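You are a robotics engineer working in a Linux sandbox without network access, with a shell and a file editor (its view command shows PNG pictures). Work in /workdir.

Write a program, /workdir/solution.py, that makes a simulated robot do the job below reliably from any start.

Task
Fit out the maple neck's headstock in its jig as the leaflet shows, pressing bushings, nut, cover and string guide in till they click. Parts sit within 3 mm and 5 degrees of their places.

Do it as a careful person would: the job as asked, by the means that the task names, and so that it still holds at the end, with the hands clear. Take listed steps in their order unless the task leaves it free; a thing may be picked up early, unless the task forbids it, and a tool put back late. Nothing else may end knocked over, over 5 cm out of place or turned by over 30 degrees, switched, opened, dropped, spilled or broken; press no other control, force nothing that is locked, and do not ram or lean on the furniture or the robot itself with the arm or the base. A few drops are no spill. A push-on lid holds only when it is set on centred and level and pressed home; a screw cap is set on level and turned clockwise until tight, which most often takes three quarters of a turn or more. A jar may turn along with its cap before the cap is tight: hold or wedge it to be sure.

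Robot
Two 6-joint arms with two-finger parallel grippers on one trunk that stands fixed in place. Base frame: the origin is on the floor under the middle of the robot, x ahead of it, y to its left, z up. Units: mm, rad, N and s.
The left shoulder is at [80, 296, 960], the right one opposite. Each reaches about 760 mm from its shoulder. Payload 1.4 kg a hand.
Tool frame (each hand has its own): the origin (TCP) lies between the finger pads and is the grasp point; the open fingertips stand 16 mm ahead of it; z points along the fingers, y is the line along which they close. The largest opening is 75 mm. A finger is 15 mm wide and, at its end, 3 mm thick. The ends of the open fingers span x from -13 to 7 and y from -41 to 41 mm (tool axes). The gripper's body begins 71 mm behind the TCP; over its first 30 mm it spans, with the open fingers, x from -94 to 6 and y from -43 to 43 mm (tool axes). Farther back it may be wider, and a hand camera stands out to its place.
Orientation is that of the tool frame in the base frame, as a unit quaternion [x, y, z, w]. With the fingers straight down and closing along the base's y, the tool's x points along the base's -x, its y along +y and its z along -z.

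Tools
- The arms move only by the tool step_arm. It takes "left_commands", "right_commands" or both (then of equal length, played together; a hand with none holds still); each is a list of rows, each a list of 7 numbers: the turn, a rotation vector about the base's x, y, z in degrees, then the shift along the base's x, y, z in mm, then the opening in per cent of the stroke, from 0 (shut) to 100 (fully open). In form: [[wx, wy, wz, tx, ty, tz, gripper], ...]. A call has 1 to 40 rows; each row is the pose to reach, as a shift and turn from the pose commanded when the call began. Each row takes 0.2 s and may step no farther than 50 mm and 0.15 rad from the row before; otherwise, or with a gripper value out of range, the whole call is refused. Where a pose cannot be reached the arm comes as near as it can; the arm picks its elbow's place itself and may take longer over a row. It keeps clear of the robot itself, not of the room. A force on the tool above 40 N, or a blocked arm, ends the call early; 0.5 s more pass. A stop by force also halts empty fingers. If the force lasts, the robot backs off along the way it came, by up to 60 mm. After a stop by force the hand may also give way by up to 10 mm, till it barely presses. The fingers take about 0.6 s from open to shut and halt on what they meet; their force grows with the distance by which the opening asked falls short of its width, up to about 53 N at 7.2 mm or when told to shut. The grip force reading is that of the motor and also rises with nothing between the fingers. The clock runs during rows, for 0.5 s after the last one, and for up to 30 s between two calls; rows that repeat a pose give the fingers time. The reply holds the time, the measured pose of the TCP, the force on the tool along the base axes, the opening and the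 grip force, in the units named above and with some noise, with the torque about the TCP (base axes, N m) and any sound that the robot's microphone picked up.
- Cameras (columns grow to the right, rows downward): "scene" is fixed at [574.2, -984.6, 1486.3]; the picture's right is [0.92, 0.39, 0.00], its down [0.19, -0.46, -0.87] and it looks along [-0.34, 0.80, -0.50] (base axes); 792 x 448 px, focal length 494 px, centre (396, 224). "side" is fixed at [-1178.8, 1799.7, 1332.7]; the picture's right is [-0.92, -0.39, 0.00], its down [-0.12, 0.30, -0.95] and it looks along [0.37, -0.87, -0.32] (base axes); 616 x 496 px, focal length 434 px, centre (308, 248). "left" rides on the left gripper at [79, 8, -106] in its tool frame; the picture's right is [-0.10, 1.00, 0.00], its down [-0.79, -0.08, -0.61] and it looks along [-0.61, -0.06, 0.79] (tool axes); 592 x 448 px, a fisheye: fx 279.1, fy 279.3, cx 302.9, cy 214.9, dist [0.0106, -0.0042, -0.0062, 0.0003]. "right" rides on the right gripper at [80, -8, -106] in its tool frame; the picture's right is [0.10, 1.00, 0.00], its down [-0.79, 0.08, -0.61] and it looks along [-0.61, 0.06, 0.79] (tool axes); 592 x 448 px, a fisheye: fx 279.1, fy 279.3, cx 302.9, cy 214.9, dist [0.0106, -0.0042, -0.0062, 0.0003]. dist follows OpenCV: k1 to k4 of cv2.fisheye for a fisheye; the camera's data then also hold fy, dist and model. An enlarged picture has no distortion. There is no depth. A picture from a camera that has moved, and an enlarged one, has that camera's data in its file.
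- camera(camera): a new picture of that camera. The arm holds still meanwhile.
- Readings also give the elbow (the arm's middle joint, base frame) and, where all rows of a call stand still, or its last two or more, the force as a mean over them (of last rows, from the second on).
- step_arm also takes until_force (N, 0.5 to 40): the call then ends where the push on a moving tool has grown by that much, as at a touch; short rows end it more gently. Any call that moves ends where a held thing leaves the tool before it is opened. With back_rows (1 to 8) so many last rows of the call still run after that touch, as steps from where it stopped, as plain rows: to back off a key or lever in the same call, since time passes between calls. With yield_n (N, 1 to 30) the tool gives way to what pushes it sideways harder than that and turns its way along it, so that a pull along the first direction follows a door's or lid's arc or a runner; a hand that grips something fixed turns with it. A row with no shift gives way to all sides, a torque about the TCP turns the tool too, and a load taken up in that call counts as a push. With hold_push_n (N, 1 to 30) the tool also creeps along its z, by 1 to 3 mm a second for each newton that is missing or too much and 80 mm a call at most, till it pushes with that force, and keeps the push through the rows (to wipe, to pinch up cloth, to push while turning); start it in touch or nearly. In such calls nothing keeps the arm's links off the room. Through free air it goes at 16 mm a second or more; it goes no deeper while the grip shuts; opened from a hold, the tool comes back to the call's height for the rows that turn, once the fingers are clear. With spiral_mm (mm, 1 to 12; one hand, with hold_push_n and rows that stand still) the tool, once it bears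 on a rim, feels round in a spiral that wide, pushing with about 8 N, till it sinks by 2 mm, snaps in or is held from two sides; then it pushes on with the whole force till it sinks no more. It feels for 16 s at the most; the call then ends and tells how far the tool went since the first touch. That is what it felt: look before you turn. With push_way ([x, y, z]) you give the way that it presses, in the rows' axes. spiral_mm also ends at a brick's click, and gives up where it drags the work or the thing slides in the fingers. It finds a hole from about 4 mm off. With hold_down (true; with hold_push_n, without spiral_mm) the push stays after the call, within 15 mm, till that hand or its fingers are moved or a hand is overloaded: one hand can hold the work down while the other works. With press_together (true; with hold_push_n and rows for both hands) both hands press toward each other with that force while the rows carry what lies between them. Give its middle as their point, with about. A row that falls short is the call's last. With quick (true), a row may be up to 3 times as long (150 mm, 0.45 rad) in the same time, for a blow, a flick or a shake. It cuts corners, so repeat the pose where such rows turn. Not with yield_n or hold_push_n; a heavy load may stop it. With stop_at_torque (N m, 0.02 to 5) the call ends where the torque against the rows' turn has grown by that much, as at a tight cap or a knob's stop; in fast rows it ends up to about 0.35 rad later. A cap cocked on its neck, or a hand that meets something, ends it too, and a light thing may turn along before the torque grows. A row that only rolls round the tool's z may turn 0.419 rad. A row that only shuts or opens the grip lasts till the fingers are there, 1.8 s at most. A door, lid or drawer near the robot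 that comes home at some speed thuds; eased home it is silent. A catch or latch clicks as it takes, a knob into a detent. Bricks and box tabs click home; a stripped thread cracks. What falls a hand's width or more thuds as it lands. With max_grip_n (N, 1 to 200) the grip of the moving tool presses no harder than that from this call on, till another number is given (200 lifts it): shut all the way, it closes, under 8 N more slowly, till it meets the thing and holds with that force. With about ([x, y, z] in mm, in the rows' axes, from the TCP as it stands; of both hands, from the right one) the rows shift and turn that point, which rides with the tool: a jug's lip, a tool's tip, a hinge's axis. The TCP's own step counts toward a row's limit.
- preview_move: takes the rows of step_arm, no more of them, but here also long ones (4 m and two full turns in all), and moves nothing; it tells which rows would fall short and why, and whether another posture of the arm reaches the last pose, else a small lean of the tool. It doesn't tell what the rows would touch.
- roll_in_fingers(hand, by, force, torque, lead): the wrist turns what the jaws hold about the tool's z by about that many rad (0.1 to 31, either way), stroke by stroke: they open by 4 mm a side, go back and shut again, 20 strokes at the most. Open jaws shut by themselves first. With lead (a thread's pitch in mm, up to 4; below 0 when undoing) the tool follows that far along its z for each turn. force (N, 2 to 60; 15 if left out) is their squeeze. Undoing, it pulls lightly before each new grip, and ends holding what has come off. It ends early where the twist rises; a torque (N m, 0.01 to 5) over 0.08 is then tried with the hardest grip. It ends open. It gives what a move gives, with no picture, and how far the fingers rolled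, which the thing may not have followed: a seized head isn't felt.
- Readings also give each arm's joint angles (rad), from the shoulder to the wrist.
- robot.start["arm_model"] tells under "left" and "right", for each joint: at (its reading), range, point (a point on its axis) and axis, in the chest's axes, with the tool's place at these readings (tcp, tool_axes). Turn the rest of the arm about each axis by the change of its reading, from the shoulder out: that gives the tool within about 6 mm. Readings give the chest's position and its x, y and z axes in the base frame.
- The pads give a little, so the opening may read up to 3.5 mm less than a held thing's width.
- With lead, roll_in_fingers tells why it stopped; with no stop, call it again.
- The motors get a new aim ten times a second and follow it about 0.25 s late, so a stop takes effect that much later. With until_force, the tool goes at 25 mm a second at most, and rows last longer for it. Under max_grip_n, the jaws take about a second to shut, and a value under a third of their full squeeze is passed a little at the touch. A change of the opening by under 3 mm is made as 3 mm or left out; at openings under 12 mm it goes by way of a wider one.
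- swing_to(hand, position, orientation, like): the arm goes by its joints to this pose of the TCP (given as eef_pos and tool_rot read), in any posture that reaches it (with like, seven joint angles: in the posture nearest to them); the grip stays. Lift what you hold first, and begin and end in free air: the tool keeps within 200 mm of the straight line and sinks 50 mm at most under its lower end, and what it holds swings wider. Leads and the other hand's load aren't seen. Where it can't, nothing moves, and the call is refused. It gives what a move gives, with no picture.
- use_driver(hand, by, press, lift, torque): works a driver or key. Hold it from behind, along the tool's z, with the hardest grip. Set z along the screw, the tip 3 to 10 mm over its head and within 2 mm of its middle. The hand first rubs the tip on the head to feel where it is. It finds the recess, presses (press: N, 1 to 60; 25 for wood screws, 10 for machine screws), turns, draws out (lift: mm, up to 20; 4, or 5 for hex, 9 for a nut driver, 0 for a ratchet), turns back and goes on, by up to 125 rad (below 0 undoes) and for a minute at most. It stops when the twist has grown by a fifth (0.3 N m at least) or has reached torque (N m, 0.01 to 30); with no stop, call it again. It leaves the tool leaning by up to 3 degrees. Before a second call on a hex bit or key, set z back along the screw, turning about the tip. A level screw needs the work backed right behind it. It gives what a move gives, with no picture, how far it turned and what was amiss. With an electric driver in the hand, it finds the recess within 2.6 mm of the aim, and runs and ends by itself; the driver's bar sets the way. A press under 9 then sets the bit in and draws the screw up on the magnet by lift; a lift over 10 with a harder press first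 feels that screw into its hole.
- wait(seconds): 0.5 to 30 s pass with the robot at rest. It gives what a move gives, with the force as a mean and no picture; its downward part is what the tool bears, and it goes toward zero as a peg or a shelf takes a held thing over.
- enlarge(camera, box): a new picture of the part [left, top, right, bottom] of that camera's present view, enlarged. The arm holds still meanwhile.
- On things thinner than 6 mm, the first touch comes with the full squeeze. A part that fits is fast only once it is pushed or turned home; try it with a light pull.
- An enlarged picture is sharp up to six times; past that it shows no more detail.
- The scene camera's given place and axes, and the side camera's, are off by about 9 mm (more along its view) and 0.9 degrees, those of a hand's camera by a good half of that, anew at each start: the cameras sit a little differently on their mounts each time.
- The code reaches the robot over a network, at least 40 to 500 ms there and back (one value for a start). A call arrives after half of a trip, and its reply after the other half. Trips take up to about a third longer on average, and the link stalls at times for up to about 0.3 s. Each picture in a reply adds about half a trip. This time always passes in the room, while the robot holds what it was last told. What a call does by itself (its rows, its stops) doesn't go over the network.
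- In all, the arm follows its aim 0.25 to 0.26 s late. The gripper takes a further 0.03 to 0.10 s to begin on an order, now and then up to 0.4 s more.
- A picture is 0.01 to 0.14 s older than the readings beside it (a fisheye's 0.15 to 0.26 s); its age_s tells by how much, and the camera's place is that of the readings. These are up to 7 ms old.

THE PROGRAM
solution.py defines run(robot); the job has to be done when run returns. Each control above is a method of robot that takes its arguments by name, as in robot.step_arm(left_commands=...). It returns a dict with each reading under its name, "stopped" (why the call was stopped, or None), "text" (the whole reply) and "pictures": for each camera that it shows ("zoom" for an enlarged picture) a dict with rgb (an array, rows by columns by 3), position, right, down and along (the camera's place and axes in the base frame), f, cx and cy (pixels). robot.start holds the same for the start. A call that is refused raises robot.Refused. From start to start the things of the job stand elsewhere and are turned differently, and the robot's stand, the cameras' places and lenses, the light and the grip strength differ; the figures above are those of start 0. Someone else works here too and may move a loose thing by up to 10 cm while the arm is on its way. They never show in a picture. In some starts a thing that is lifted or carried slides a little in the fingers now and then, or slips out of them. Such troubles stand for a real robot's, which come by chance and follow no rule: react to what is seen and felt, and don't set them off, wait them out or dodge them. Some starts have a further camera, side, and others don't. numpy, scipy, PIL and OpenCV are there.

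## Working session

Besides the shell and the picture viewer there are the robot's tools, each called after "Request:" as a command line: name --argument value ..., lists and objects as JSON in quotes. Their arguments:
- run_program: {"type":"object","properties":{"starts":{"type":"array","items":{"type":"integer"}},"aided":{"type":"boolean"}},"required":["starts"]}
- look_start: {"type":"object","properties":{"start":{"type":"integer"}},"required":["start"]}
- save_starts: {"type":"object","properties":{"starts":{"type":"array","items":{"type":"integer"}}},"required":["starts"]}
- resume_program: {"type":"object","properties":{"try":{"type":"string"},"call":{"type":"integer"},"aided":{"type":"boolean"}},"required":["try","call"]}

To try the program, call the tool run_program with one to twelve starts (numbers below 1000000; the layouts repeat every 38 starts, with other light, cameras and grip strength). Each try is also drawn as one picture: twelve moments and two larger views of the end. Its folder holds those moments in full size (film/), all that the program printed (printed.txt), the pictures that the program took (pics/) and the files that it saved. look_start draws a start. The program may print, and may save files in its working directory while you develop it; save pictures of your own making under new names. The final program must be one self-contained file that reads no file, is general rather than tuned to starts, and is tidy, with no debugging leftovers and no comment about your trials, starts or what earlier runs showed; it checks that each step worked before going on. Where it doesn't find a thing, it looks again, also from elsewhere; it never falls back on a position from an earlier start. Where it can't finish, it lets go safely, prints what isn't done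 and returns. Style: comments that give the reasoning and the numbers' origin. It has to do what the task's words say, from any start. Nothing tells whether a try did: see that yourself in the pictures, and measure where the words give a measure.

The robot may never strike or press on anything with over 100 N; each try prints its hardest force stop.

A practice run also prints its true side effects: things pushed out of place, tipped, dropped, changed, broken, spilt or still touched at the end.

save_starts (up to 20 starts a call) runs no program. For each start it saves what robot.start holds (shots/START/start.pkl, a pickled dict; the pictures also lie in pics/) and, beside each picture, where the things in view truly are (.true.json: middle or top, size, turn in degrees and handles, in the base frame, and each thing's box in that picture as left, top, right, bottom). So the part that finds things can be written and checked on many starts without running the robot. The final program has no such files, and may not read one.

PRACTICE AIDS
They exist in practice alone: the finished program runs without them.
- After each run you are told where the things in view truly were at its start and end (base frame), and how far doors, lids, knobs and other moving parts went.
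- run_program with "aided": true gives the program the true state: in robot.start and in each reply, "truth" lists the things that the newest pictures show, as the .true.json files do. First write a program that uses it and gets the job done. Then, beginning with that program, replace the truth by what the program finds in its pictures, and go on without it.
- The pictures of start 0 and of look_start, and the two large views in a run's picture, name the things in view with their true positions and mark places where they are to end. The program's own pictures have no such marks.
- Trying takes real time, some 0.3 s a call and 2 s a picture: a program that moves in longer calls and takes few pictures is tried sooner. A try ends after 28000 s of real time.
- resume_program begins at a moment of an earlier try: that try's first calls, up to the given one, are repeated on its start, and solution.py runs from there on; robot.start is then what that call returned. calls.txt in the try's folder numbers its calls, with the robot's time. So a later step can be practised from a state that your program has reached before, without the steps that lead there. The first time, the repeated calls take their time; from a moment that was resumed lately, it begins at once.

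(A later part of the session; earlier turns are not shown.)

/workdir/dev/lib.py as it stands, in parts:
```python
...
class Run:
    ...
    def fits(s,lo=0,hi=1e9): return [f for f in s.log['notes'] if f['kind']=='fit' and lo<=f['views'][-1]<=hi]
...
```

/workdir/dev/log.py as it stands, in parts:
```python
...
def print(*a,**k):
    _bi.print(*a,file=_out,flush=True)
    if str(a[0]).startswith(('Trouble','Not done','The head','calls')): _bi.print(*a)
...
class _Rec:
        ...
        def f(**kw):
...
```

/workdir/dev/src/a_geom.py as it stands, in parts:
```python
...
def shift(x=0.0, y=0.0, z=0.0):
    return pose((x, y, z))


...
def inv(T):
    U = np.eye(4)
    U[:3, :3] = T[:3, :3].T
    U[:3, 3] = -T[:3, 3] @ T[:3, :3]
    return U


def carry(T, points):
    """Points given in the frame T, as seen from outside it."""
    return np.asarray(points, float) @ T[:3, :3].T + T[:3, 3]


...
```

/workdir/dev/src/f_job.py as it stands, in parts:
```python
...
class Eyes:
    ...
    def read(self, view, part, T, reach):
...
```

```bash
cd /workdir; cat dev/src/d_arm.py
```

```text
# --------------------------------------------------------------------------- calibration

class Sighting:
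    """One measurement: the names of the unknowns that it bears on, what it misses by, and its weight."""

    def __init__(self, names, miss, root):
        self.names, self.miss, self.root, self.slopes = names, miss, root, None

    def rest(self):
        """What the sighting still misses by, in standard deviations."""
        return self.root @ self.miss()


class Calibration:
    """Least squares over everything the hand cameras have seen of the neck, the jig and the fingers.

    The arms read some mm and degrees off, differently each time. The unknowns are named
    blocks of numbers: each arm's errors and the poses of the things that serve as landmarks.
    """

    def __init__(self):
        self.value, self.prior, self.sightings = {}, {}, []

    def add(self, name, mean, spread):
        self.value[name] = np.array(mean, float)
        self.prior[name] = np.array(mean, float), np.array(spread, float)

    def slopes(self, names, miss):
        base, columns = miss(), []
        for name in names:
            value = self.value[name]
            for k in range(len(value)):
                value[k] += 1e-4
                columns.append((miss() - base) / 1e-4)
                value[k] -= 1e-4
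        return np.array(columns).T

    def observe(self, names, miss, covariance):
        """`miss()` should be zero, within `covariance`, once the blocks `names` are right."""
        self.sightings.append(Sighting(names, miss, np.linalg.inv(np.linalg.cholesky(covariance))))
        for sighting in self.sightings[-8:]:  # older ones' slopes have settled
            sighting.slopes = self.slopes(sighting.names, sighting.rest)
        ends = dict(zip(self.value, np.cumsum([len(v) for v in self.value.values()])))
        index = {name: np.arange(end - len(self.value[name]), end) for name, end in ends.items()}
        mean, spread = (np.concatenate(column) for column in zip(*self.prior.values()))
        for round_ in range(4):
            normal = np.diag(spread ** -2)
            pull = (mean - np.concatenate(list(self.value.values()))) / spread ** 2
            for sighting in self.sightings:
                where, rest = np.concatenate([index[name] for name in sighting.names]), sighting.rest()
                # A sighting that stays far off (a bad fit) loses its say.
                weight = 1 if round_ == 0 and sighting is self.sightings[-1] else 1 / (1 + (rest @ rest / 25) ** 2)
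                normal[np.ix_(where, where)] += weight * sighting.slopes.T @ sighting.slopes
                pull[where] -= weight * sighting.slopes.T @ rest
            step = np.linalg.solve(normal, pull)
            for name in self.value:
                self.value[name] += step[index[name]]
        return norm(self.sightings[-1].rest())


# --------------------------------------------------------------------------- the arms

def hand_at(place, tilt=0.0, yaw=0.0, lean=0.0):
    """A tool pose: fingers down and closing along y, tilted outward, leaning sideways, then turned."""
    return shift(*place) @ spin(z=yaw) @ spin(x=lean) @ spin(y=180 - tilt)


class Arm:
    """One arm with its camera. Poses given to it and read from it are true ones, as calibrated."""

    JOINTS = [0, 1, 3, 4, 5, 6]  # the third of the seven listed joints is a dummy
    # Measured by moving each joint to and fro: a joint stops this far (rad) short of its aim,
    FRICTION = np.array([4.3, 20, 9, 9, 8.3, 7.3]) / 1000
    DROOP = np.array([0, 3.2, 3, 0.4, 0, 0]) / 1000  # and its weight carries it this much farther down.
    STIFFNESS = np.array([80, 80, 80, 10, 10, 10])  # N m / rad, from pressing on the bench
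    STRAIGHT = 0.24  # at this angle of the elbow the arm is stretched out
    FLEX = np.array([0, -0.5, 1, -0.5, 0, 0])  # these turns of the joints draw the hand in without turning it

    def __init__(self, robot, side, calibration):
        self.robot, self.side, self.calibration = robot, side, calibration
        start, model = robot.start, robot.start['arm_model'][side]
        chest = shift(*start['chest position'])
        self.home = np.array(model['at'])[self.JOINTS]
        self.limits = np.array(model['range'])[self.JOINTS]
        self.limits[2, 0] = self.STRAIGHT
        self.pivots = carry(chest, model['point'])[self.JOINTS]
        self.axes = unit(np.array(model['axis'])[self.JOINTS])
        self.twists = np.zeros((6, 4, 4))  # each joint's motion as a matrix, for Rodrigues' formula
        self.twists[:, :3, :3] = np.cross(np.eye(3), self.axes[:, None])
        self.twists[:, :3, 3] = np.cross(self.pivots, self.axes)
        self.tool_home = chest @ pose(model['tcp'], Rotation.from_matrix(np.transpose(model['tool_axes'])).as_rotvec())
        self.q = self.q_aim = self.home
        self.aim = None  # the pose last commanded, in the robot's own terms; None while unknown
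        self.meant = self.home  # the joint readings that this command is to bring about
        self.sense = np.zeros(6)  # which way each joint moved last
        self.opening, self.load, self.force = 75.0, 0.0, np.zeros(3)  # mm, N, N
        self.held = None  # the pose, in the tool's frame, of what the hand holds
        self.part, self.pinched = None, 0.0  # that part, and the opening that was read on it
        self.clicked = False
        self.partner = None  # the other arm
        self.take(start)
        self.lens = start['pictures'][side]
        axes = Rotation.from_matrix(np.transpose([self.lens[k] for k in ('right', 'down', 'along')]))
        self.mount = inv(self.forward(self.q)[0]) @ pose(self.lens['position'], axes.as_rotvec())
        # The errors: joint zeros, sag for each 100 mm of lever, play, the base's pose, the camera's.
        calibration.add(side, np.r_[[0] * 6, 0, 2, -0.5, 4, 4, 0, -2.8, -0.8, -0.3, 0, -1, -1, [0] * 12] / 1000,
                        np.r_[[0.03] * 6, [0.002] * 6, [0.001] * 6, 4, 4, 10, 0.02, 0.02, 0.005, [5] * 3, [0.015] * 3])

    # ---- the robot's own model

    def forward(self, q):
        """The tool's pose at these joint angles (one set or many), and how it moves with each joint."""
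        angle = (q - self.home)[..., None, None]
        links = np.eye(4) + np.sin(angle) * self.twists + (1 - np.cos(angle)) * (self.twists @ self.twists)
        chain = np.stack(list(itertools.accumulate(np.moveaxis(links, -3, 0), np.matmul)), -3)
        T = chain[..., 5, :, :] @ self.tool_home
        axes = (chain[..., :3, :3] @ self.axes[..., None])[..., 0]
        pivots = (chain[..., :3, :3] @ self.pivots[..., None])[..., 0] + chain[..., :3, 3]
        return T, np.swapaxes(np.concatenate([np.cross(axes, T[..., None, :3, 3] - pivots), axes], -1), -1, -2)

    def inverse(self, T, q=None, within=0.05):
        """Joint angles that come `within` so many mm of the pose(s), starting from `q`; NaN where there are none."""
        if q is None:
            out = T[..., :2, 3] - self.pivots[0, :2]
            bearing = np.arctan2(out[..., 1], out[..., 0])
            roll = wrap(bearing - np.arctan2(-T[..., 0, 1], T[..., 1, 1]))
            side = self.axes[0, 2]  # the left arm's angles count the other way round
            q = np.stack(np.broadcast_arrays(side * bearing, 0.6, 1.4, 0.9, np.pi / 2, side * roll), -1)
        weight = np.repeat([1, 200], 3)
        for _ in range(25):
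            now, jacobian = self.forward(q)
            miss, jacobian = gap(now, T) * weight, jacobian * weight[:, None]
            if np.all(norm(miss) < 0.01):
                break
            across = np.swapaxes(jacobian, -1, -2)
            damping = (1 + 80 * norm(miss))[..., None, None] * np.eye(6)  # steadies it where the pose is out of reach
            q = q + np.linalg.solve(across @ jacobian + damping, across @ miss[..., None])[..., 0]
            q = np.clip(q, *(self.limits + (-0.1, 0.1)).T)  # true angles may lie beyond the read ones
        return np.where(norm(miss)[..., None] < within, q, np.nan)

    # ---- the calibrated model

    def slip(self, q, sense):
        """How far the true joint angles lie from the readings `q`."""
        zero, sag, play = self.calibration.value[self.side][:18].reshape(3, 6)
        T, jacobian = self.forward(q)
        middle = T[..., :3, :3] @ (-44, 0, -100)  # of the hand, whose weight bends the arm
        lever = jacobian[..., 4, :] * middle[..., :1] - jacobian[..., 3, :] * middle[..., 1:2] - jacobian[..., 2, :]
        return zero + sag * lever / 100 + play * sense

    def trim(self, q):
        """A measure (rad squared) of how far a nearly stretched arm falls short of its reading.

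        A zero error of the wrist's pitch would shift the fingertips outward by 250 mm a rad. Sightings
        show nine tenths of that taken back, by turns of the joints that are right to the first order
        only. So, with links of 258 mm, an elbow that reads as bent by b reaches as if it were bent by
        hypot(b, trim / b), where trim = 2 * shift / 258.
        """
        return 1.7 * self.calibration.value[self.side][3] * np.cos(q[..., :1])

    def base(self):
        shoulder = shift(*self.pivots[0])
        return shoulder @ nudge(self.calibration.value[self.side][18:24]) @ inv(shoulder)

    def camera_mount(self):
        return self.mount @ nudge(self.calibration.value[self.side][24:])

    def state(self):
        """The joint readings, and toward which side the motors pull."""
        # No weight loads the base joint, so it stays on the side of its play that it last moved to.
        return self.q, np.r_[self.sense[0], np.tanh((self.q_aim - self.q) / 0.003)[1:]]

    def joints(self, state=None):
        q, sense = state or self.state()
        bend = max(q[2] - self.STRAIGHT, 0.1)
        return q + self.slip(q, sense) + self.FLEX * (np.hypot(bend, self.trim(q) / bend) - bend)

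    def readings(self, q, sense):
        """The inverse of `joints`; and how far the elbow stays from where stretching gains no more reach."""
        q = q - self.slip(q, sense)
        bend, trim = q[..., 2:3] - self.STRAIGHT, np.abs(self.trim(q))
        read = np.sqrt((bend ** 2 + np.sqrt(np.maximum(bend ** 4 - 4 * trim ** 2, 0))) / 2)
        return q + self.FLEX * (np.maximum(read, np.sqrt(trim)) - bend), (read - np.sqrt(trim))[..., 0]

    def tool(self, state=None):
        return self.base() @ self.forward(self.joints(state))[0]

    def camera(self, state=None):
        return self.tool(state) @ self.camera_mount()

    def angles(self, T, within=0.05):
        """True joint angles for true pose(s); NaN if out of reach."""
        return self.inverse(inv(self.base()) @ T, within=within)

    def room(self, T):
        """How far (rad) the joints would stay from their stops at the pose(s); below 0 if out of reach."""
        q, spare = self.readings(np.nan_to_num(self.angles(T), nan=9.0), 0)
        # More things count as stops. With the elbow under 0.5 rad the hand can't be placed to a mm.
        # With the wrist within 175 mm of the arm's base, the camera may meet that base; short of x = 145, the trunk.
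        wrist = norm((T @ (0, 0, -115, 1))[..., :2] - self.pivots[0, :2])
        return np.min([*np.moveaxis(np.minimum(q - self.limits[:, 0], self.limits[:, 1] - q), -1, 0),
                       spare, q[..., 2] - 0.5, (wrist - 175) / 100, ((T @ self.mount)[..., 0, 3] - 145) / 100], 0)

    # ---- moving

    def call(self, control, **arguments):
        try:
            reply = getattr(self.robot, control)(**arguments)
        except self.robot.Refused as refusal:
            raise Failure(f'{control} was refused: {refusal}') from None
        self.clicked |= any(sound in str(reply.get('heard')) for sound in ('snap', 'click'))
        return reply

    def take(self, reply):
        read = pose(reply[self.side + '_eef_pos'], Rotation.from_quat(reply[self.side + '_tool_rot']).as_rotvec())
        coarse = np.array(reply[self.side + '_joint angles'])[self.JOINTS]
        fine = self.inverse(read, coarse)  # the pose is read finer than the angles are
        self.q = coarse if np.isnan(fine[0]) else fine
        self.width = reply[self.side + '_width']

    def swing(self, q):
        """Go to joint readings `q` by the robot's own planner. The commanded pose is known afterward."""
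        T = self.forward(q)[0]
        self.take(self.call('swing_to', hand=self.side, position=T[:3, 3].tolist(), like=np.insert(q, 2, 0).tolist(),
                            orientation=Rotation.from_matrix(T[:3, :3]).as_quat().tolist()))
        self.aim, self.q_aim, self.meant = T, q, q

    def aims(self, path, force=(0, 0, 0), point=(0, 0, 0)):
        """The joint aims that make the arm run through true joint angles `path` in spite of its friction.

        On top of that it bears its load, and pushes with `force` (N) at `point` (tool frame).
        """
        path, far = np.array(path), self.joints()
        senses = []
        for q in path:
            back = (q - far) * self.sense < -0.0015
            self.sense = np.where(back | (self.sense == 0), np.sign(q - far), self.sense)
            far = np.where((q - far) * self.sense > 0, q, far)
            senses.append(self.sense)
        T, jacobian = self.forward(path)
        force = np.broadcast_to(force, (len(path), 3))
        self.force, force = force[-1], force + (0, 0, self.load)
        wrench = np.c_[force, np.cross(T[:, :3, :3] @ point, force)]
        bend = (wrench[:, None] @ jacobian)[:, 0] / 1000 / self.STIFFNESS
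        readings = self.readings(path, np.array(senses))[0]
        self.meant, aims = readings[-1], readings + self.FRICTION * senses - self.DROOP + bend
        return list(np.clip(aims, *(self.limits + (0.01, -0.01)).T))

    def through(self, poses):
        """True joint angles for a list of poses, or for the nearest ones where these are just out of reach."""
        path = self.angles(np.array(poses), within=15)
        # With the elbow under 0.4 rad the readings are centimetres off. An arm that has got there may still withdraw.
        if np.isnan(path).any() or path[-1, 2] < min(0.4, self.joints()[2] - 0.06):
            raise Failure(f'the {self.side} arm cannot reach {poses[-1][:3, 3].round()}')
        return list(path)

    def line(self, start, goal, step):
        return self.through(between(start, goal, step))

    def way_to(self, goal, height):
        """True joint angles that rise to `height`, cross over and come down to the goal."""
        here = self.tool()
        above = [raised(T, max(0, height - T[2, 3])) for T in (here, goal)]
        up, down = self.line(here, above[0], 15), self.line(above[1], goal, 15)
        over = self.through(above[1:])[0]
        across = np.linspace(up[-1], over - (0.015, 0, 0, 0, 0, 0), 60)  # the base always comes from one side
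        way = gap(*(self.forward(q)[0] for q in (across[:-1], across[1:])))
        count = int(max(norm(way[:, :3]).sum() / 35, norm(way[:, 3:]).sum() / 0.12)) + 2
        across = np.linspace(across[0], across[-1], count)
        T, jacobian = self.forward(across)
        # Joints that move evenly let the hand sink midway. The shoulder makes up for it.
        across[:, 1] += (np.linspace(T[0, 2, 3], T[-1, 2, 3], count) - T[:, 2, 3]) / jacobian[:, 2, 1]
        return [*up, *across, across[-1], over, *down]  # the corners come twice, as the arm would cut them

    def rows(self, aims):
        """Rows for step_arm that command these joint aims, and the poses they stand for."""
        poses = self.forward(np.array(aims))[0]
        way = gap(self.aim, poses)
        opening = np.full(len(way), np.clip(self.opening / 0.75, 0, 100))
        return np.c_[np.degrees(way[:, 3:]), way[:, :3], opening].tolist(), poses

    def astray(self):
        """Whether the hand is far from where it should be. Under a heavy push the robot may drop a command."""
        return norm((self.forward(self.meant)[0] - self.forward(self.q)[0])[:3, 3]) > 60

    def run(self, aims):
        run_arms({self: aims})

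    def move(self, goal, step=20.0):
        aims = self.aims(self.line(self.tool(), goal, step))
        self.run(aims + aims[-1:] * 3)

    def travel(self, goal, height):
        aims = self.aims(self.way_to(goal, height))
        self.run(aims + aims[-1:] * 3)

    def land(self, goal, point, within, rise=6.0):
        """Come down on a pose till `point` (tool frame) stops about `within` mm (level, upright) of its place.

        The joints stick and slip, so small corrections don't work: each landing is off by about
        1 mm at random, and the remedy is another landing. The hand rocks by 2 degrees on the
        way, so that every joint moves and takes up its play.
        """
        place, bias = carry(goal, point), np.zeros(3)
        rocks = np.array([shift(*place + (0, 0, rise)) @ pose(turn=turn) @ shift(*-place) @ goal
                          for turn in itertools.product((-0.03, 0, 0.03), repeat=3)])
        travel = np.nan_to_num(self.angles(goal) - self.angles(rocks))
        rock = rocks[np.minimum(travel[:, 0], np.abs(travel).min(1)).argmax()]  # the base comes from its usual side
        for count in range(1, 15):
            above = shift(*bias) @ rock
            aims = self.aims(self.line(self.tool(), above, 12) + self.through([above])
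                             + self.line(above, shift(*bias) @ goal, 4))
            self.run(aims + aims[-1:])
            miss = place - carry(self.tool(), point)
            print('   land', count, miss, bias) if count == 14 else None  # DEV
            if np.all((norm(miss[:2]), abs(miss[2])) < np.multiply(within, 0.9 + 0.1 * count)):
                print('   land', count, miss, bias)  # DEV
                return
            bias = np.clip(bias + miss / min(count + 0.5, 4), -3.5, 3.5)
        raise Failure(f'the {self.side} hand is kept from its place')

    def push(self, goal, force, point, rows=4):
        """Move toward a pose while the force (N) at `point` (tool frame) changes to `force`, and keep it."""
        forces = np.linspace(self.force, force, rows + 1)[1:]
        aims = self.aims(self.through(between(self.tool(), goal, count=rows)), forces, point)
        self.run(aims + aims[-1:])

    def ease(self):
        """Take the push off, down to what the joints' friction holds. Done fast, that would drag the hand up."""
        self.force = np.zeros(3)
        rest = np.clip(self.q_aim - self.q, -0.4 * self.FRICTION, 0.4 * self.FRICTION)
        self.run(list(np.linspace(self.q_aim, self.q + rest, 11)[1:]))

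    def grip(self, opening):
        self.opening = opening
        self.run([self.q_aim])

    # ---- looking

    def look(self, points=None):
        """A picture: the camera's whole view, or the part that holds `points`, enlarged."""
        T = self.camera()
        if points is None:
            picture = self.call('camera', camera=self.side)['pictures'][self.side]
        else:
            pixels = to_pixels(self.lens, carry(inv(T), points))
            size = self.lens['rgb'].shape[1::-1]
            half = np.clip(np.ptp(pixels, axis=0).max() / 2, 40, 170)
            middle = np.clip((pixels.min(0) + pixels.max(0)) / 2, half, np.array(size) - half)
            box = np.r_[middle - half, middle + half].tolist()
            picture = self.call('enlarge', camera=self.side, box=box)['pictures']['zoom']
        view = View(picture, T)
        view.arm, view.state, view.tool, view.width = self, self.state(), self.tool(), self.width
        return view

    def mount_miss(self, seen):
        return six_of(self.camera_mount() @ seen)

    def sight_fingers(self):
        """Learn where the camera sits from the fingertips, which must stand against a light ground."""
        shape = fingers(round(self.width, 1))
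        view = self.look(carry(self.tool(), [(0, side * (self.width / 2 + 12), 0) for side in (-1, 1)]))
        view.T = self.camera_mount()
        fit = Fit(shape, [view], np.eye(4), (3, 3, 3, 0.02, 0.02, 0.02), 3.0)
        if fit.support > 0.6:
            covariance = np.linalg.inv(fit.info + np.eye(6) * 1e-3) + np.diag([0.1] * 3 + [0.005] * 3) ** 2
            self.calibration.observe([self.side], functools.partial(self.mount_miss, inv(view.T) @ fit.T), covariance)
        return fit


def run_arms(plans):
    """Command each arm's joint aims (lists of one length), one to a row."""
    plans = {arm: np.array([arm.q_aim, *aims]) for arm, aims in plans.items()}
    ways = np.array([gap(*(arm.forward(q)[0] for q in (aims[:-1], aims[1:]))) for arm, aims in plans.items()])
    turns = np.array([np.abs(np.diff(aims, axis=0)).max(1) for aims in plans.values()])
    # A row may step 50 mm and 0.15 rad.
    counts = np.max([norm(ways[..., :3]) / 45, norm(ways[..., 3:]) / 0.135, turns / 0.25], (0, 1)).astype(int) + 1
    plans = {arm: np.vstack([np.linspace(a, b, count + 1)[1:] for a, b, count in zip(aims, aims[1:], counts)])
             for arm, aims in plans.items()}
    for first in range(0, counts.sum(), 40):  # a call takes 40 rows
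        commands, ends = {}, {}
        for arm, aims in plans.items():
            commands[arm.side + '_commands'], poses = arm.rows(aims[first:first + 40])
            ends[arm] = poses[-1], aims[first:first + 40][-1]
        reply = arm.call('step_arm', **commands)
        for arm in plans:
            arm.take(reply)
            arm.aim, arm.q_aim = ends[arm]
        astray = first + 40 >= counts.sum() and any(arm.astray() for arm in plans)
        print('   ASTRAY') if astray else None  # DEV
        if reply['stopped'] or 'out of reach' in reply['text'] or astray:
            for arm in arm, arm.partner:  # a stop changes the commanded poses of both
                arm.take(reply)
                arm.swing(arm.aims([arm.joints()])[0])
            raise Stopped(f"a move was stopped: {reply['stopped'] or 'the hand did not get there'}")


def hide_fingers(view, margin=1.5):
    view.cover(fingers(round(view.width, 1)), view.tool, margin)
    view.cover(PALM, view.tool)
    return view
```

```bash
cd /workdir; cat dev/t_pick.py; cat dev/stat.py; cat dev/log.py | head -80; ls runs | tail -15
```

```text
exec(open('/workdir/dev/q.py').read())
import re
rows=[]
for d in sorted(glob.glob('/workdir/runs/059_start*')+glob.glob('/workdir/runs/061_start*')):
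    r=Run(d);job=load_ck(d+'/ck_3.pkl');F=r.fits()
    runs=[x for x in r.log['notes'] if x['kind']=='run' and x['who'][1:3]==['grip','pick']]
    for x in runs:
        arm=job.right if x['side']=='right' else job.left
        fs=[f for f in F if f['views'][0]>x['n'] and f['a'] and tuple(f['a'][0][:4])==(0.7,0.7,0.7,0.06)]
        if not fs or fs[0]['views'][0]>x['n']+8: continue
        n=fs[0]['views'][0];fs=[f for f in fs if f['views'][0]==n];best=max(fs,key=lambda f:f['support'])
        info=r.info[n];cam=info['T'];P=shift(z={'HEAD':30,'BUSHING':8.5,'NUT':8.5,'COVER':9.2,'GUIDE':15.5}[best['shape']])
        a,b=(inv(cam)@fs[0]['T0']@P)[:3,3],(inv(cam)@best['T']@P)[:3,3]
        off=(b/b[2]-a/a[2])*a[2]
        q=x['q'];rows.append((d[-8:],x['side'],best['shape'],q[2],float(arm.trim(q)[0]),off[1],off[0],best['support'],q[0],arm.calibration.value[arm.side][:6]))
pickle.dump(rows,open('dev/pick.pkl','wb'))
R=[x for x in rows if x[3]<0.8 or x[7]<0.6]
for x in sorted(R,key=lambda x:x[4])[::1]:
    if abs(x[5])>1.5 or x[7]<0.6 or x[3]<0.62: print(x[0],x[1],x[2][:5],'q3 %.2f trim %.3f down %.1f right %.1f sup %.2f q1 %.2f'%x[3:9],np.degrees(x[9]).round(1))
A=np.array([x[3:8] for x in rows if x[7]>0.6])
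for lo,hi in((0,.6),(.6,.7),(.7,.8),(.8,1),(1,1.3),(1.3,3)):
    m=(A[:,0]>lo)&(A[:,0]<=hi);print(lo,hi,m.sum(),A[m,2].mean().round(2),A[m,2].std().round(2))
import sys,glob,re
for d in sorted(sum([glob.glob('/workdir/runs/%s*'%a) for a in sys.argv[1:]],[])):
    try: L=open(d+'/dev.txt').read().split('\n')
    except FileNotFoundError: L=open(d+'/printed.txt').read().split('\n')
    out=[];cur=None;notes=[]
    for l in L:
        if l.startswith('move '):
            k=l.split()[1][0]+('' if 'True' in l else '>');cur=[k.replace('m','h').replace('t','c').replace('s','g'),0,''];out.append(cur)
        elif l.startswith('neck grip right'): cur=['N',0,''];out.append(cur)
        elif l.startswith('   sink') or l.startswith('   miss'): cur[1]+=1
        elif l.startswith('   press') and 'True' in l: cur[2]+='@'+l.split()[1]
        elif 'SLID' in l: cur[2]+='s'
        elif 'MISHAP' in l:
            notes.append(l[7:90])
            if cur: cur[2]+='!'
        elif l.startswith(('Stopped','Trouble','Not done','Traceback','The headstock','calls ')): notes.append(l[:110])
    print(d.split('/')[-1],' '.join('%s%s%s'%(k,n or '',x) for k,n,x in out));print('      ',' | '.join(notes[-8:]))

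# ======================= development only
import pickle as _pk, time as _time
import builtins as _bi,sys as _sys
_out=open('dev.txt','w')
def print(*a,**k):
    _bi.print(*a,file=_out,flush=True)
    if str(a[0]).startswith(('Trouble','Not done','The head','calls')): _bi.print(*a)
_LOG={'calls':[],'views':[],'notes':[]}
class _Rec:
    def __init__(s,r): s._r=r;s.start=r.start;s.Refused=r.Refused;s.n=0
    def __getattr__(s,name):
        def f(**kw):
            s.n+=1;_LOG['n']=s.n
            if s.n>globals().get('_LIMIT',2200): raise SystemExit('dev call limit')
            try: r=getattr(s._r,name)(**kw)
            except Exception as e:
                _LOG['calls'].append((name,kw,{'error':str(e)}));raise
            _LOG['calls'].append((name,kw,{k:(v if k!='pictures' else {c:{a:b for a,b in p.items() if a!='rgb'} for c,p in v.items()}) for k,v in r.items()}))
            if name=='step_arm' and _LOG.get('talk',1):
                t=[l for l in r['text'].split('\n') if not l.startswith(('time_s','left_','right_','chest ','left joints','right joints','left joint','right joint','stops so far'))]
                if t: print('   #%d'%s.n,' | '.join(t)[:400])
            return r
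        return f
_look=Arm.look
def _look2(self,*a,**k):
    v=_look(self,*a,**k);v.n=_LOG['n']
    _LOG['views'].append(dict(n=v.n,side=self.side,T=v.T,tool=v.tool,width=v.width,state=v.state,lens={a:b for a,b in v.lens.items() if a!='rgb'}))
    return v
Arm.look=_look2
_Fit=Fit.__init__
def _Fit2(self,shape,views,T,*a,**k):
    _Fit(self,shape,views,T,*a,**k)
    name=[n for n,s in globals().items() if s is shape]
    _LOG['notes'].append(dict(kind='fit',shape=name[0] if name else '?',views=[getattr(v,'n',0) for v in views],T0=T,T=self.T,support=self.support,count=self.count,a=a,k=k))
Fit.__init__=_Fit2
_run_arms=run_arms
def run_arms(plans,**k):
    before={a:(a.q.copy(),a.q_aim.copy()) for a in plans}
    try: return _run_arms(plans,**k)
    finally:
        import sys
        for a in plans: _LOG['notes'].append(dict(kind='run',n=_LOG['n'],side=a.side,who=[sys._getframe(i).f_code.co_name for i in (1,2,3)],q0=before[a][0],aim0=before[a][1],aims=np.array(plans[a]),q=a.q.copy(),tool=a.tool(),J=a.forward(a.q)[1],k=k))
np.set_printoptions(precision=2,suppress=True,linewidth=200)
def s6(T): s=six_of(T);return np.r_[s[:3],np.degrees(s[3:])]
class _P(_pk.Pickler):
    def persistent_id(s,o):
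        if isinstance(o,_Rec): return 'robot'
        if isinstance(o,(type,Shape)) or type(o).__name__ in ('function','Kind'):
            for n,g in globals().items():
                if g is o: return n
def checkpoint(obj,name):
    with open('ck_%s.pkl'%name,'wb') as f: _P(f).dump(obj)
    print('== checkpoint',name,'call',_LOG['n'])
def restore(robot,path):
    class U(_pk.Unpickler):
        def persistent_load(s,n): return robot if n=='robot' else globals()[n]
    return U(open(path,'rb')).load()
_run=run
def run(robot):
    t0=_time.time();rec=_Rec(robot)
    try: _run(rec)
    finally:
        _LOG['start']={k:(v if k!='pictures' else {c:{a:b for a,b in p.items() if a!='rgb'} for c,p in v.items()}) for k,v in robot.start.items()}
        _pk.dump(_LOG,open('log.pkl','wb'));print('calls',rec.n,'pics',len(_LOG['views']),'real %.0f s cpu %.0f s'%(_time.time()-t0,_time.process_time()))
059_start62
059_start63
060_start61
061_start100
061_start101
061_start64
061_start65
061_start66
061_start67
061_start68
061_start69
061_start96
061_start97
061_start98
061_start99
```

```bash
cd /workdir; cat > dev/t_pick3.py <<'E'
exec(open('/workdir/dev/q.py').read())
rows=[]
for d in sorted(glob.glob('/workdir/runs/059_start*')+glob.glob('/workdir/runs/061_start*')):
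    r=Run(d);F=r.fits()
    allr=[x for x in r.log['notes'] if x['kind']=='run']
    for i,x in enumerate(allr):
        if x['who'][:2]!=['run','grip'] or x['who'][2]!='pick': continue
        prev=[y for y in allr[:i] if y['side']==x['side']][-1]
        fs=[f for f in F if f['views'][0]>x['n'] and f['a'] and tuple(f['a'][0][:4])==(0.7,0.7,0.7,0.06)]
        if not fs or fs[0]['views'][0]>x['n']+8: continue
        n=fs[0]['views'][0];fs=[f for f in fs if f['views'][0]==n];best=max(fs,key=lambda f:f['support'])
        info=r.info[n];cam=info['T'];P=shift(z={'HEAD':30,'BUSHING':8.5,'NUT':8.5,'COVER':9.2,'GUIDE':15.5}[best['shape']])
        a,b=(inv(cam)@fs[0]['T0']@P)[:3,3],(inv(cam)@best['T']@P)[:3,3]
        off=(b/b[2]-a/a[2])*a[2]
        pt=np.array([0,0,11.])
        mv=carry(inv(x['tool'])@prev['tool'],pt)-pt   # old point in the new tool frame
        C=inv(cam)@info['tool']
        a2=a+C[:3,:3]@(mv*(1,0,1))
        pred=(a2/a2[2]-a/a[2])*a[2]
        rows.append((d[-8:],x['side'],best['shape'],mv,pred[1],off[1],best['support']))
A=np.array([(x[4],x[5],x[6]) for x in rows])
for x in rows:
    if abs(x[4])>0.8 or abs(x[5])>1.8 or x[6]<0.6: print(x[0],x[1],x[2][:5],x[3].round(1),'pred %.1f seen %.1f sup %.2f'%x[4:])
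m=A[:,2]>0.6
print(len(A),np.polyfit(A[m,0],A[m,1],1),A[m,1].std(),(A[m,1]-A[m,0]).std())
E
python3 dev/t_pick3.py
```

```text
start160 right HEAD [0.9 0.1 0.4] pred -1.0 seen -0.4 sup 1.00
start160 right HEAD [-1.5 -0.3 -2.3] pred 2.5 seen 1.4 sup 0.83
start160 right BUSHI [ 1.5 -1.   1.2] pred -2.0 seen -0.3 sup 0.93
start160 right COVER [ 1.1 -0.9  1.9] pred -1.9 seen -0.8 sup 1.00
start165 right HEAD [ 0.8 -1.2  0.5] pred -1.0 seen -0.2 sup 0.87
start165 right HEAD [ 0.2 -0.   0. ] pred -0.2 seen 1.2 sup 0.35
start165 right HEAD [0.8 0.9 1.3] pred -1.4 seen -0.5 sup 0.87
start165 right HEAD [-0.2 -2.7  3.4] pred -1.8 seen 0.7 sup 0.91
start165 left BUSHI [1.  0.2 0.7] pred -1.2 seen -0.2 sup 0.98
start165 left BUSHI [-1.2 -0.3 -1.2] pred 1.7 seen 1.2 sup 0.71
start165 left BUSHI [2.5 0.5 1.7] pred -3.0 seen -0.6 sup 1.00
start165 right COVER [-1.9  0.4 -1.2] pred 2.2 seen 0.9 sup 0.65
start165 right GUIDE [ 0.7 -0.4  0.4] pred -0.9 seen -0.4 sup 0.89
start170 right BUSHI [-1.8 -0.2 -0. ] pred 1.5 seen 1.3 sup 0.65
start170 right BUSHI [-0.9 -0.2 -1.3] pred 1.5 seen 1.4 sup 0.98
start170 right COVER [-2.2  1.3 -1.3] pred 2.5 seen 2.1 sup 0.97
start190 right HEAD [-3.8 -1.4 -2.2] pred 4.4 seen 0.1 sup 0.16
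start190 right HEAD [-1.4 -0.4 -0.2] pred 1.3 seen 1.6 sup 0.85
start190 right HEAD [-2.3 -0.3 -1. ] pred 2.4 seen 2.4 sup 0.85
start190 left BUSHI [-1.  -0.1 -1.1] pred 1.4 seen 1.2 sup 0.97
start190 right BUSHI [1.3 1.  0.3] pred -1.3 seen 0.3 sup 1.00
start190 left BUSHI [0.5 0.  1.8] pred -1.4 seen -0.4 sup 0.97
start190 left BUSHI [-0.5 -0.  -1.6] pred 1.4 seen 1.3 sup 0.92
start190 right BUSHI [-2.1  0.1 -1.2] pred 2.4 seen 2.2 sup 0.98
start190 left NUT [0.3 1.8 0.5] pred -0.6 seen 1.1 sup 0.44
start190 right COVER [-0.6 -0.1 -0.7] pred 0.9 seen 0.1 sup 1.00
start190 right COVER [-0.1 -0.5 -0. ] pred 0.1 seen -1.1 sup 0.42
_start21 right BUSHI [-0.7 -0.1 -2.1] pred 1.7 seen 1.1 sup 0.79
_start21 right NUT [-0.9  0.3 -0.7] pred 1.2 seen 1.2 sup 0.96
_start21 right GUIDE [-1.  -0.1 -0.2] pred 0.9 seen 1.8 sup 0.91
_start25 right HEAD [1.5 0.6 0.3] pred -1.4 seen -0.9 sup 0.81
_start25 right HEAD [ 0.8 -0.2  0.3] pred -0.8 seen -0.4 sup 0.85
_start25 right HEAD [ 0.1 -0.1  0.1] pred -0.1 seen -0.9 sup 0.56
_start25 left BUSHI [ 2.5 -0.3  1.5] pred -3.0 seen -1.6 sup 0.95
_start25 right BUSHI [-0.4 -0.2 -1.6] pred 1.2 seen 1.6 sup 0.98
_start25 left BUSHI [ 1.9 -0.4  1.4] pred -2.4 seen -0.7 sup 0.97
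_start25 right COVER [-0.2  0.1 -1.3] pred 0.9 seen 1.2 sup 1.00
_start25 right GUIDE [-1.1 -0.3 -1.4] pred 1.7 seen 0.8 sup 0.79
_start58 right HEAD [-0.9 -0.1 -0.5] pred 1.0 seen 1.4 sup 0.76
_start58 left BUSHI [1.3 0.  0.9] pred -1.6 seen -0.9 sup 1.00
_start58 right BUSHI [-1.5 -0.  -0.8] pred 1.7 seen 1.0 sup 0.67
_start58 right BUSHI [-1.   0.2 -0.3] pred 1.0 seen 1.3 sup 0.99
_start58 left BUSHI [1.7 1.  1.9] pred -2.4 seen -0.5 sup 1.00
_start58 left BUSHI [1.4 0.1 1. ] pred -1.7 seen 0.1 sup 1.00
_start58 right NUT [-1.2 -0.4 -0.8] pred 1.5 seen 1.3 sup 0.91
_start58 left COVER [-0.7  0.8 -0.7] pred 1.0 seen 1.2 sup 1.00
_start58 right GUIDE [-0.8 -0.1 -0.3] pred 0.8 seen 0.8 sup 0.97
_start59 right HEAD [-0.1 -0.5  0.1] pred 0.0 seen 0.1 sup 0.23
_start59 right HEAD [ 0.9 -0.1  0.1] pred -0.8 seen -0.3 sup 0.90
_start59 right BUSHI [-0.4 -0.7 -1.7] pred 1.3 seen 1.5 sup 1.00
_start59 right BUSHI [-0.7  0.2 -0.5] pred 0.9 seen 1.2 sup 0.99
_start59 right BUSHI [ 1.  -0.1  0.1] pred -1.0 seen -0.4 sup 0.86
_start59 right COVER [-1.3  2.4 -1.1] pred 1.7 seen 2.1 sup 1.00
_start60 right HEAD [-1.2 -0.3  0.2] pred 0.9 seen 0.8 sup 0.89
_start60 right BUSHI [-0.7  0.2 -0.7] pred 0.9 seen 1.6 sup 0.96
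_start60 right BUSHI [-1.7 -0.6 -0.7] pred 1.8 seen 1.0 sup 0.79
_start60 right NUT [-1.1  0.5 -0.7] pred 1.3 seen 0.4 sup 0.90
_start60 left COVER [0.6 0.1 1.4] pred -1.3 seen -0.0 sup 1.00
_start60 right GUIDE [-0.4 -0.8 -0.3] pred 0.5 seen -0.8 sup 0.57
_start61 right BUSHI [-0.6 -0.3 -0.6] pred 0.8 seen 1.1 sup 0.96
_start61 right BUSHI [-1.  -0.3 -0.9] pred 1.3 seen 1.5 sup 0.95
_start61 left BUSHI [-1.2  0.9 -1.8] pred 2.0 seen 2.0 sup 0.92
_start61 left BUSHI [1.3 0.9 0.7] pred -1.5 seen -0.4 sup 1.00
_start61 right NUT [-2.   0.8 -0.7] pred 2.0 seen 0.1 sup 0.71
_start62 right HEAD [-1.1 -0.2 -1.9] pred 2.0 seen 1.5 sup 0.94
_start62 right HEAD [ 1.1 -0.4 -0.1] pred -0.8 seen -0.2 sup 0.98
_start62 right HEAD [1.7 0.7 1.9] pred -2.5 seen -2.1 sup 0.80
_start62 left BUSHI [-0.9  0.1 -0.5] pred 1.0 seen 1.2 sup 1.00
_start63 left BUSHI [ 2.2 -0.3  1.8] pred -2.8 seen -1.3 sup 0.98
_start63 left BUSHI [ 1.1 -0.2  0.4] pred -1.1 seen -0.4 sup 0.94
_start63 left BUSHI [-0.7  0.1 -1.5] pred 1.4 seen 0.8 sup 0.97
_start63 left BUSHI [2.  0.3 2.3] pred -3.0 seen -1.3 sup 0.98
_start63 left BUSHI [-1.5  0.1 -0.9] pred 1.8 seen 1.0 sup 0.98
_start63 right NUT [-0.8 -0.3 -0.6] pred 1.0 seen 0.5 sup 1.00
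start100 left BUSHI [-0.9  0.2 -0.4] pred 0.9 seen 0.7 sup 0.92
start101 right HEAD [1. 0. 0.] pred -0.8 seen -0.7 sup 0.74
start101 right HEAD [-1.2  0.2 -0.3] pred 1.2 seen 1.5 sup 0.85
start101 right HEAD [ 1.9 -0.7  0.1] pred -1.7 seen -0.4 sup 0.83
start101 left BUSHI [ 1.  -0.2  0.3] pred -0.9 seen -0.1 sup 0.95
start101 right BUSHI [-0.5 -0.9 -0.9] pred 0.9 seen 0.6 sup 0.94
start101 right BUSHI [-0.6 -0.  -0.7] pred 0.9 seen 0.5 sup 1.00
start101 right BUSHI [-1.4 -0.  -0. ] pred 1.2 seen 0.9 sup 1.00
start101 right GUIDE [-1.1 -0.2 -0.4] pred 1.1 seen 0.9 sup 0.95
_start64 right HEAD [ 0.7 -0.1  0.5] pred -0.9 seen -0.8 sup 0.86
_start64 right BUSHI [ 1.6 -0.4  3. ] pred -2.9 seen -2.8 sup 1.00
_start64 right GUIDE [-0.5 -0.5 -2. ] pred 1.5 seen 1.3 sup 0.74
_start65 right HEAD [1.  0.  0.6] pred -1.1 seen -0.8 sup 0.85
_start65 right BUSHI [ 2.3 -0.6  1.3] pred -2.6 seen -1.0 sup 0.98
_start65 left BUSHI [-0.9  0.1 -0.2] pred 0.8 seen 0.8 sup 0.94
_start65 right BUSHI [-0.5  0.2 -0.9] pred 0.9 seen 0.6 sup 0.94
_start65 right GUIDE [-0.8 -0.6 -1.9] pred 1.8 seen 2.0 sup 1.00
_start66 right HEAD [-0.8  0.2 -0.6] pred 1.0 seen 0.7 sup 0.85
_start66 left BUSHI [1.1 0.4 1.4] pred -1.7 seen -0.5 sup 0.99
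_start66 right BUSHI [-0.6 -1.1 -0.7] pred 0.9 seen 1.5 sup 0.99
_start66 right NUT [-1.3  0.5 -1. ] pred 1.6 seen 1.1 sup 0.93
_start66 right COVER [-1.6  0.5 -0.8] pred 1.8 seen 1.2 sup 0.87
_start67 right HEAD [-1.8  0.2 -1.9] pred 2.5 seen 3.0 sup 0.92
_start67 right BUSHI [-3.9 -0.2 -2.8] pred 4.8 seen 2.0 sup 0.37
_start67 left BUSHI [-1.4 -0.  -1.4] pred 1.9 seen 1.6 sup 0.99
_start67 right GUIDE [-2.3 -1.3 -2.8] pred 3.4 seen 1.9 sup 0.57
_start68 left BUSHI [ 0.8 -0.2  0.4] pred -0.9 seen -0.2 sup 0.93
_start68 left BUSHI [0.7 0.7 1.1] pred -1.2 seen -0.2 sup 0.98
_start68 left BUSHI [0.4 0.1 1.6] pred -1.2 seen -0.5 sup 0.99
_start68 left COVER [ 1.  -0.5  1.2] pred -1.5 seen -0.3 sup 1.00
_start68 right GUIDE [-0.2  0.1 -1.8] pred 1.2 seen 0.8 sup 0.87
_start69 right HEAD [ 0.4 -0.4  1.3] pred -1.0 seen -0.4 sup 0.92
_start69 right HEAD [0.7 1.6 0.6] pred -0.9 seen -1.1 sup 0.82
_start69 right BUSHI [-2.9  0.7 -2.3] pred 3.7 seen 1.1 sup 0.39
_start69 right BUSHI [ 1.1 -0.5  1. ] pred -1.5 seen -0.3 sup 0.98
_start69 left BUSHI [1.1 0.4 1.3] pred -1.6 seen -1.1 sup 0.97
_start69 right BUSHI [-2.5 -0.1 -1.3] pred 2.8 seen 2.1 sup 1.00
_start69 left BUSHI [1.5 1.  1.6] pred -2.1 seen -1.0 sup 0.95
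_start96 right HEAD [1.4 0.4 0.8] pred -1.6 seen 0.4 sup 0.66
_start96 left BUSHI [-0.8  0.2 -0.9] pred 1.1 seen 2.0 sup 1.00
_start96 left BUSHI [0.5 0.3 0.7] pred -0.8 seen 0.1 sup 1.00
_start96 right NUT [-1.6  0.4 -1.1] pred 2.0 seen 1.9 sup 0.72
_start96 left COVER [-0.9 -0.  -1.5] pred 1.6 seen 1.9 sup 1.00
_start97 right HEAD [1.2 0.2 0.2] pred -1.1 seen -0.6 sup 0.92
_start97 right GUIDE [ 1.1 -0.   0.5] pred -1.2 seen -0.8 sup 0.89
_start98 right NUT [-0.7  0.5 -0.4] pred 0.8 seen 0.8 sup 0.95
_start99 right HEAD [-0.3 -0.2  0.2] pred 0.1 seen -2.2 sup 0.73
_start99 left BUSHI [-1.9  0.6 -1.6] pred 2.4 seen 2.5 sup 0.97
_start99 right BUSHI [-0.9 -0.3 -0.6] pred 1.1 seen 0.8 sup 0.94
_start99 left BUSHI [-1.1  0.1 -1.1] pred 1.5 seen 1.3 sup 0.93
_start99 left BUSHI [ 1.6 -1.   0.9] pred -1.9 seen 0.1 sup 1.00
_start99 right BUSHI [-1.5 -0.8 -1.4] pred 2.0 seen 1.8 sup 0.99
_start99 right COVER [-1.5  1.  -1. ] pred 1.8 seen 1.8 sup 1.00
526 [0.63 0.28] 0.667295297253214 0.532690574587765
```

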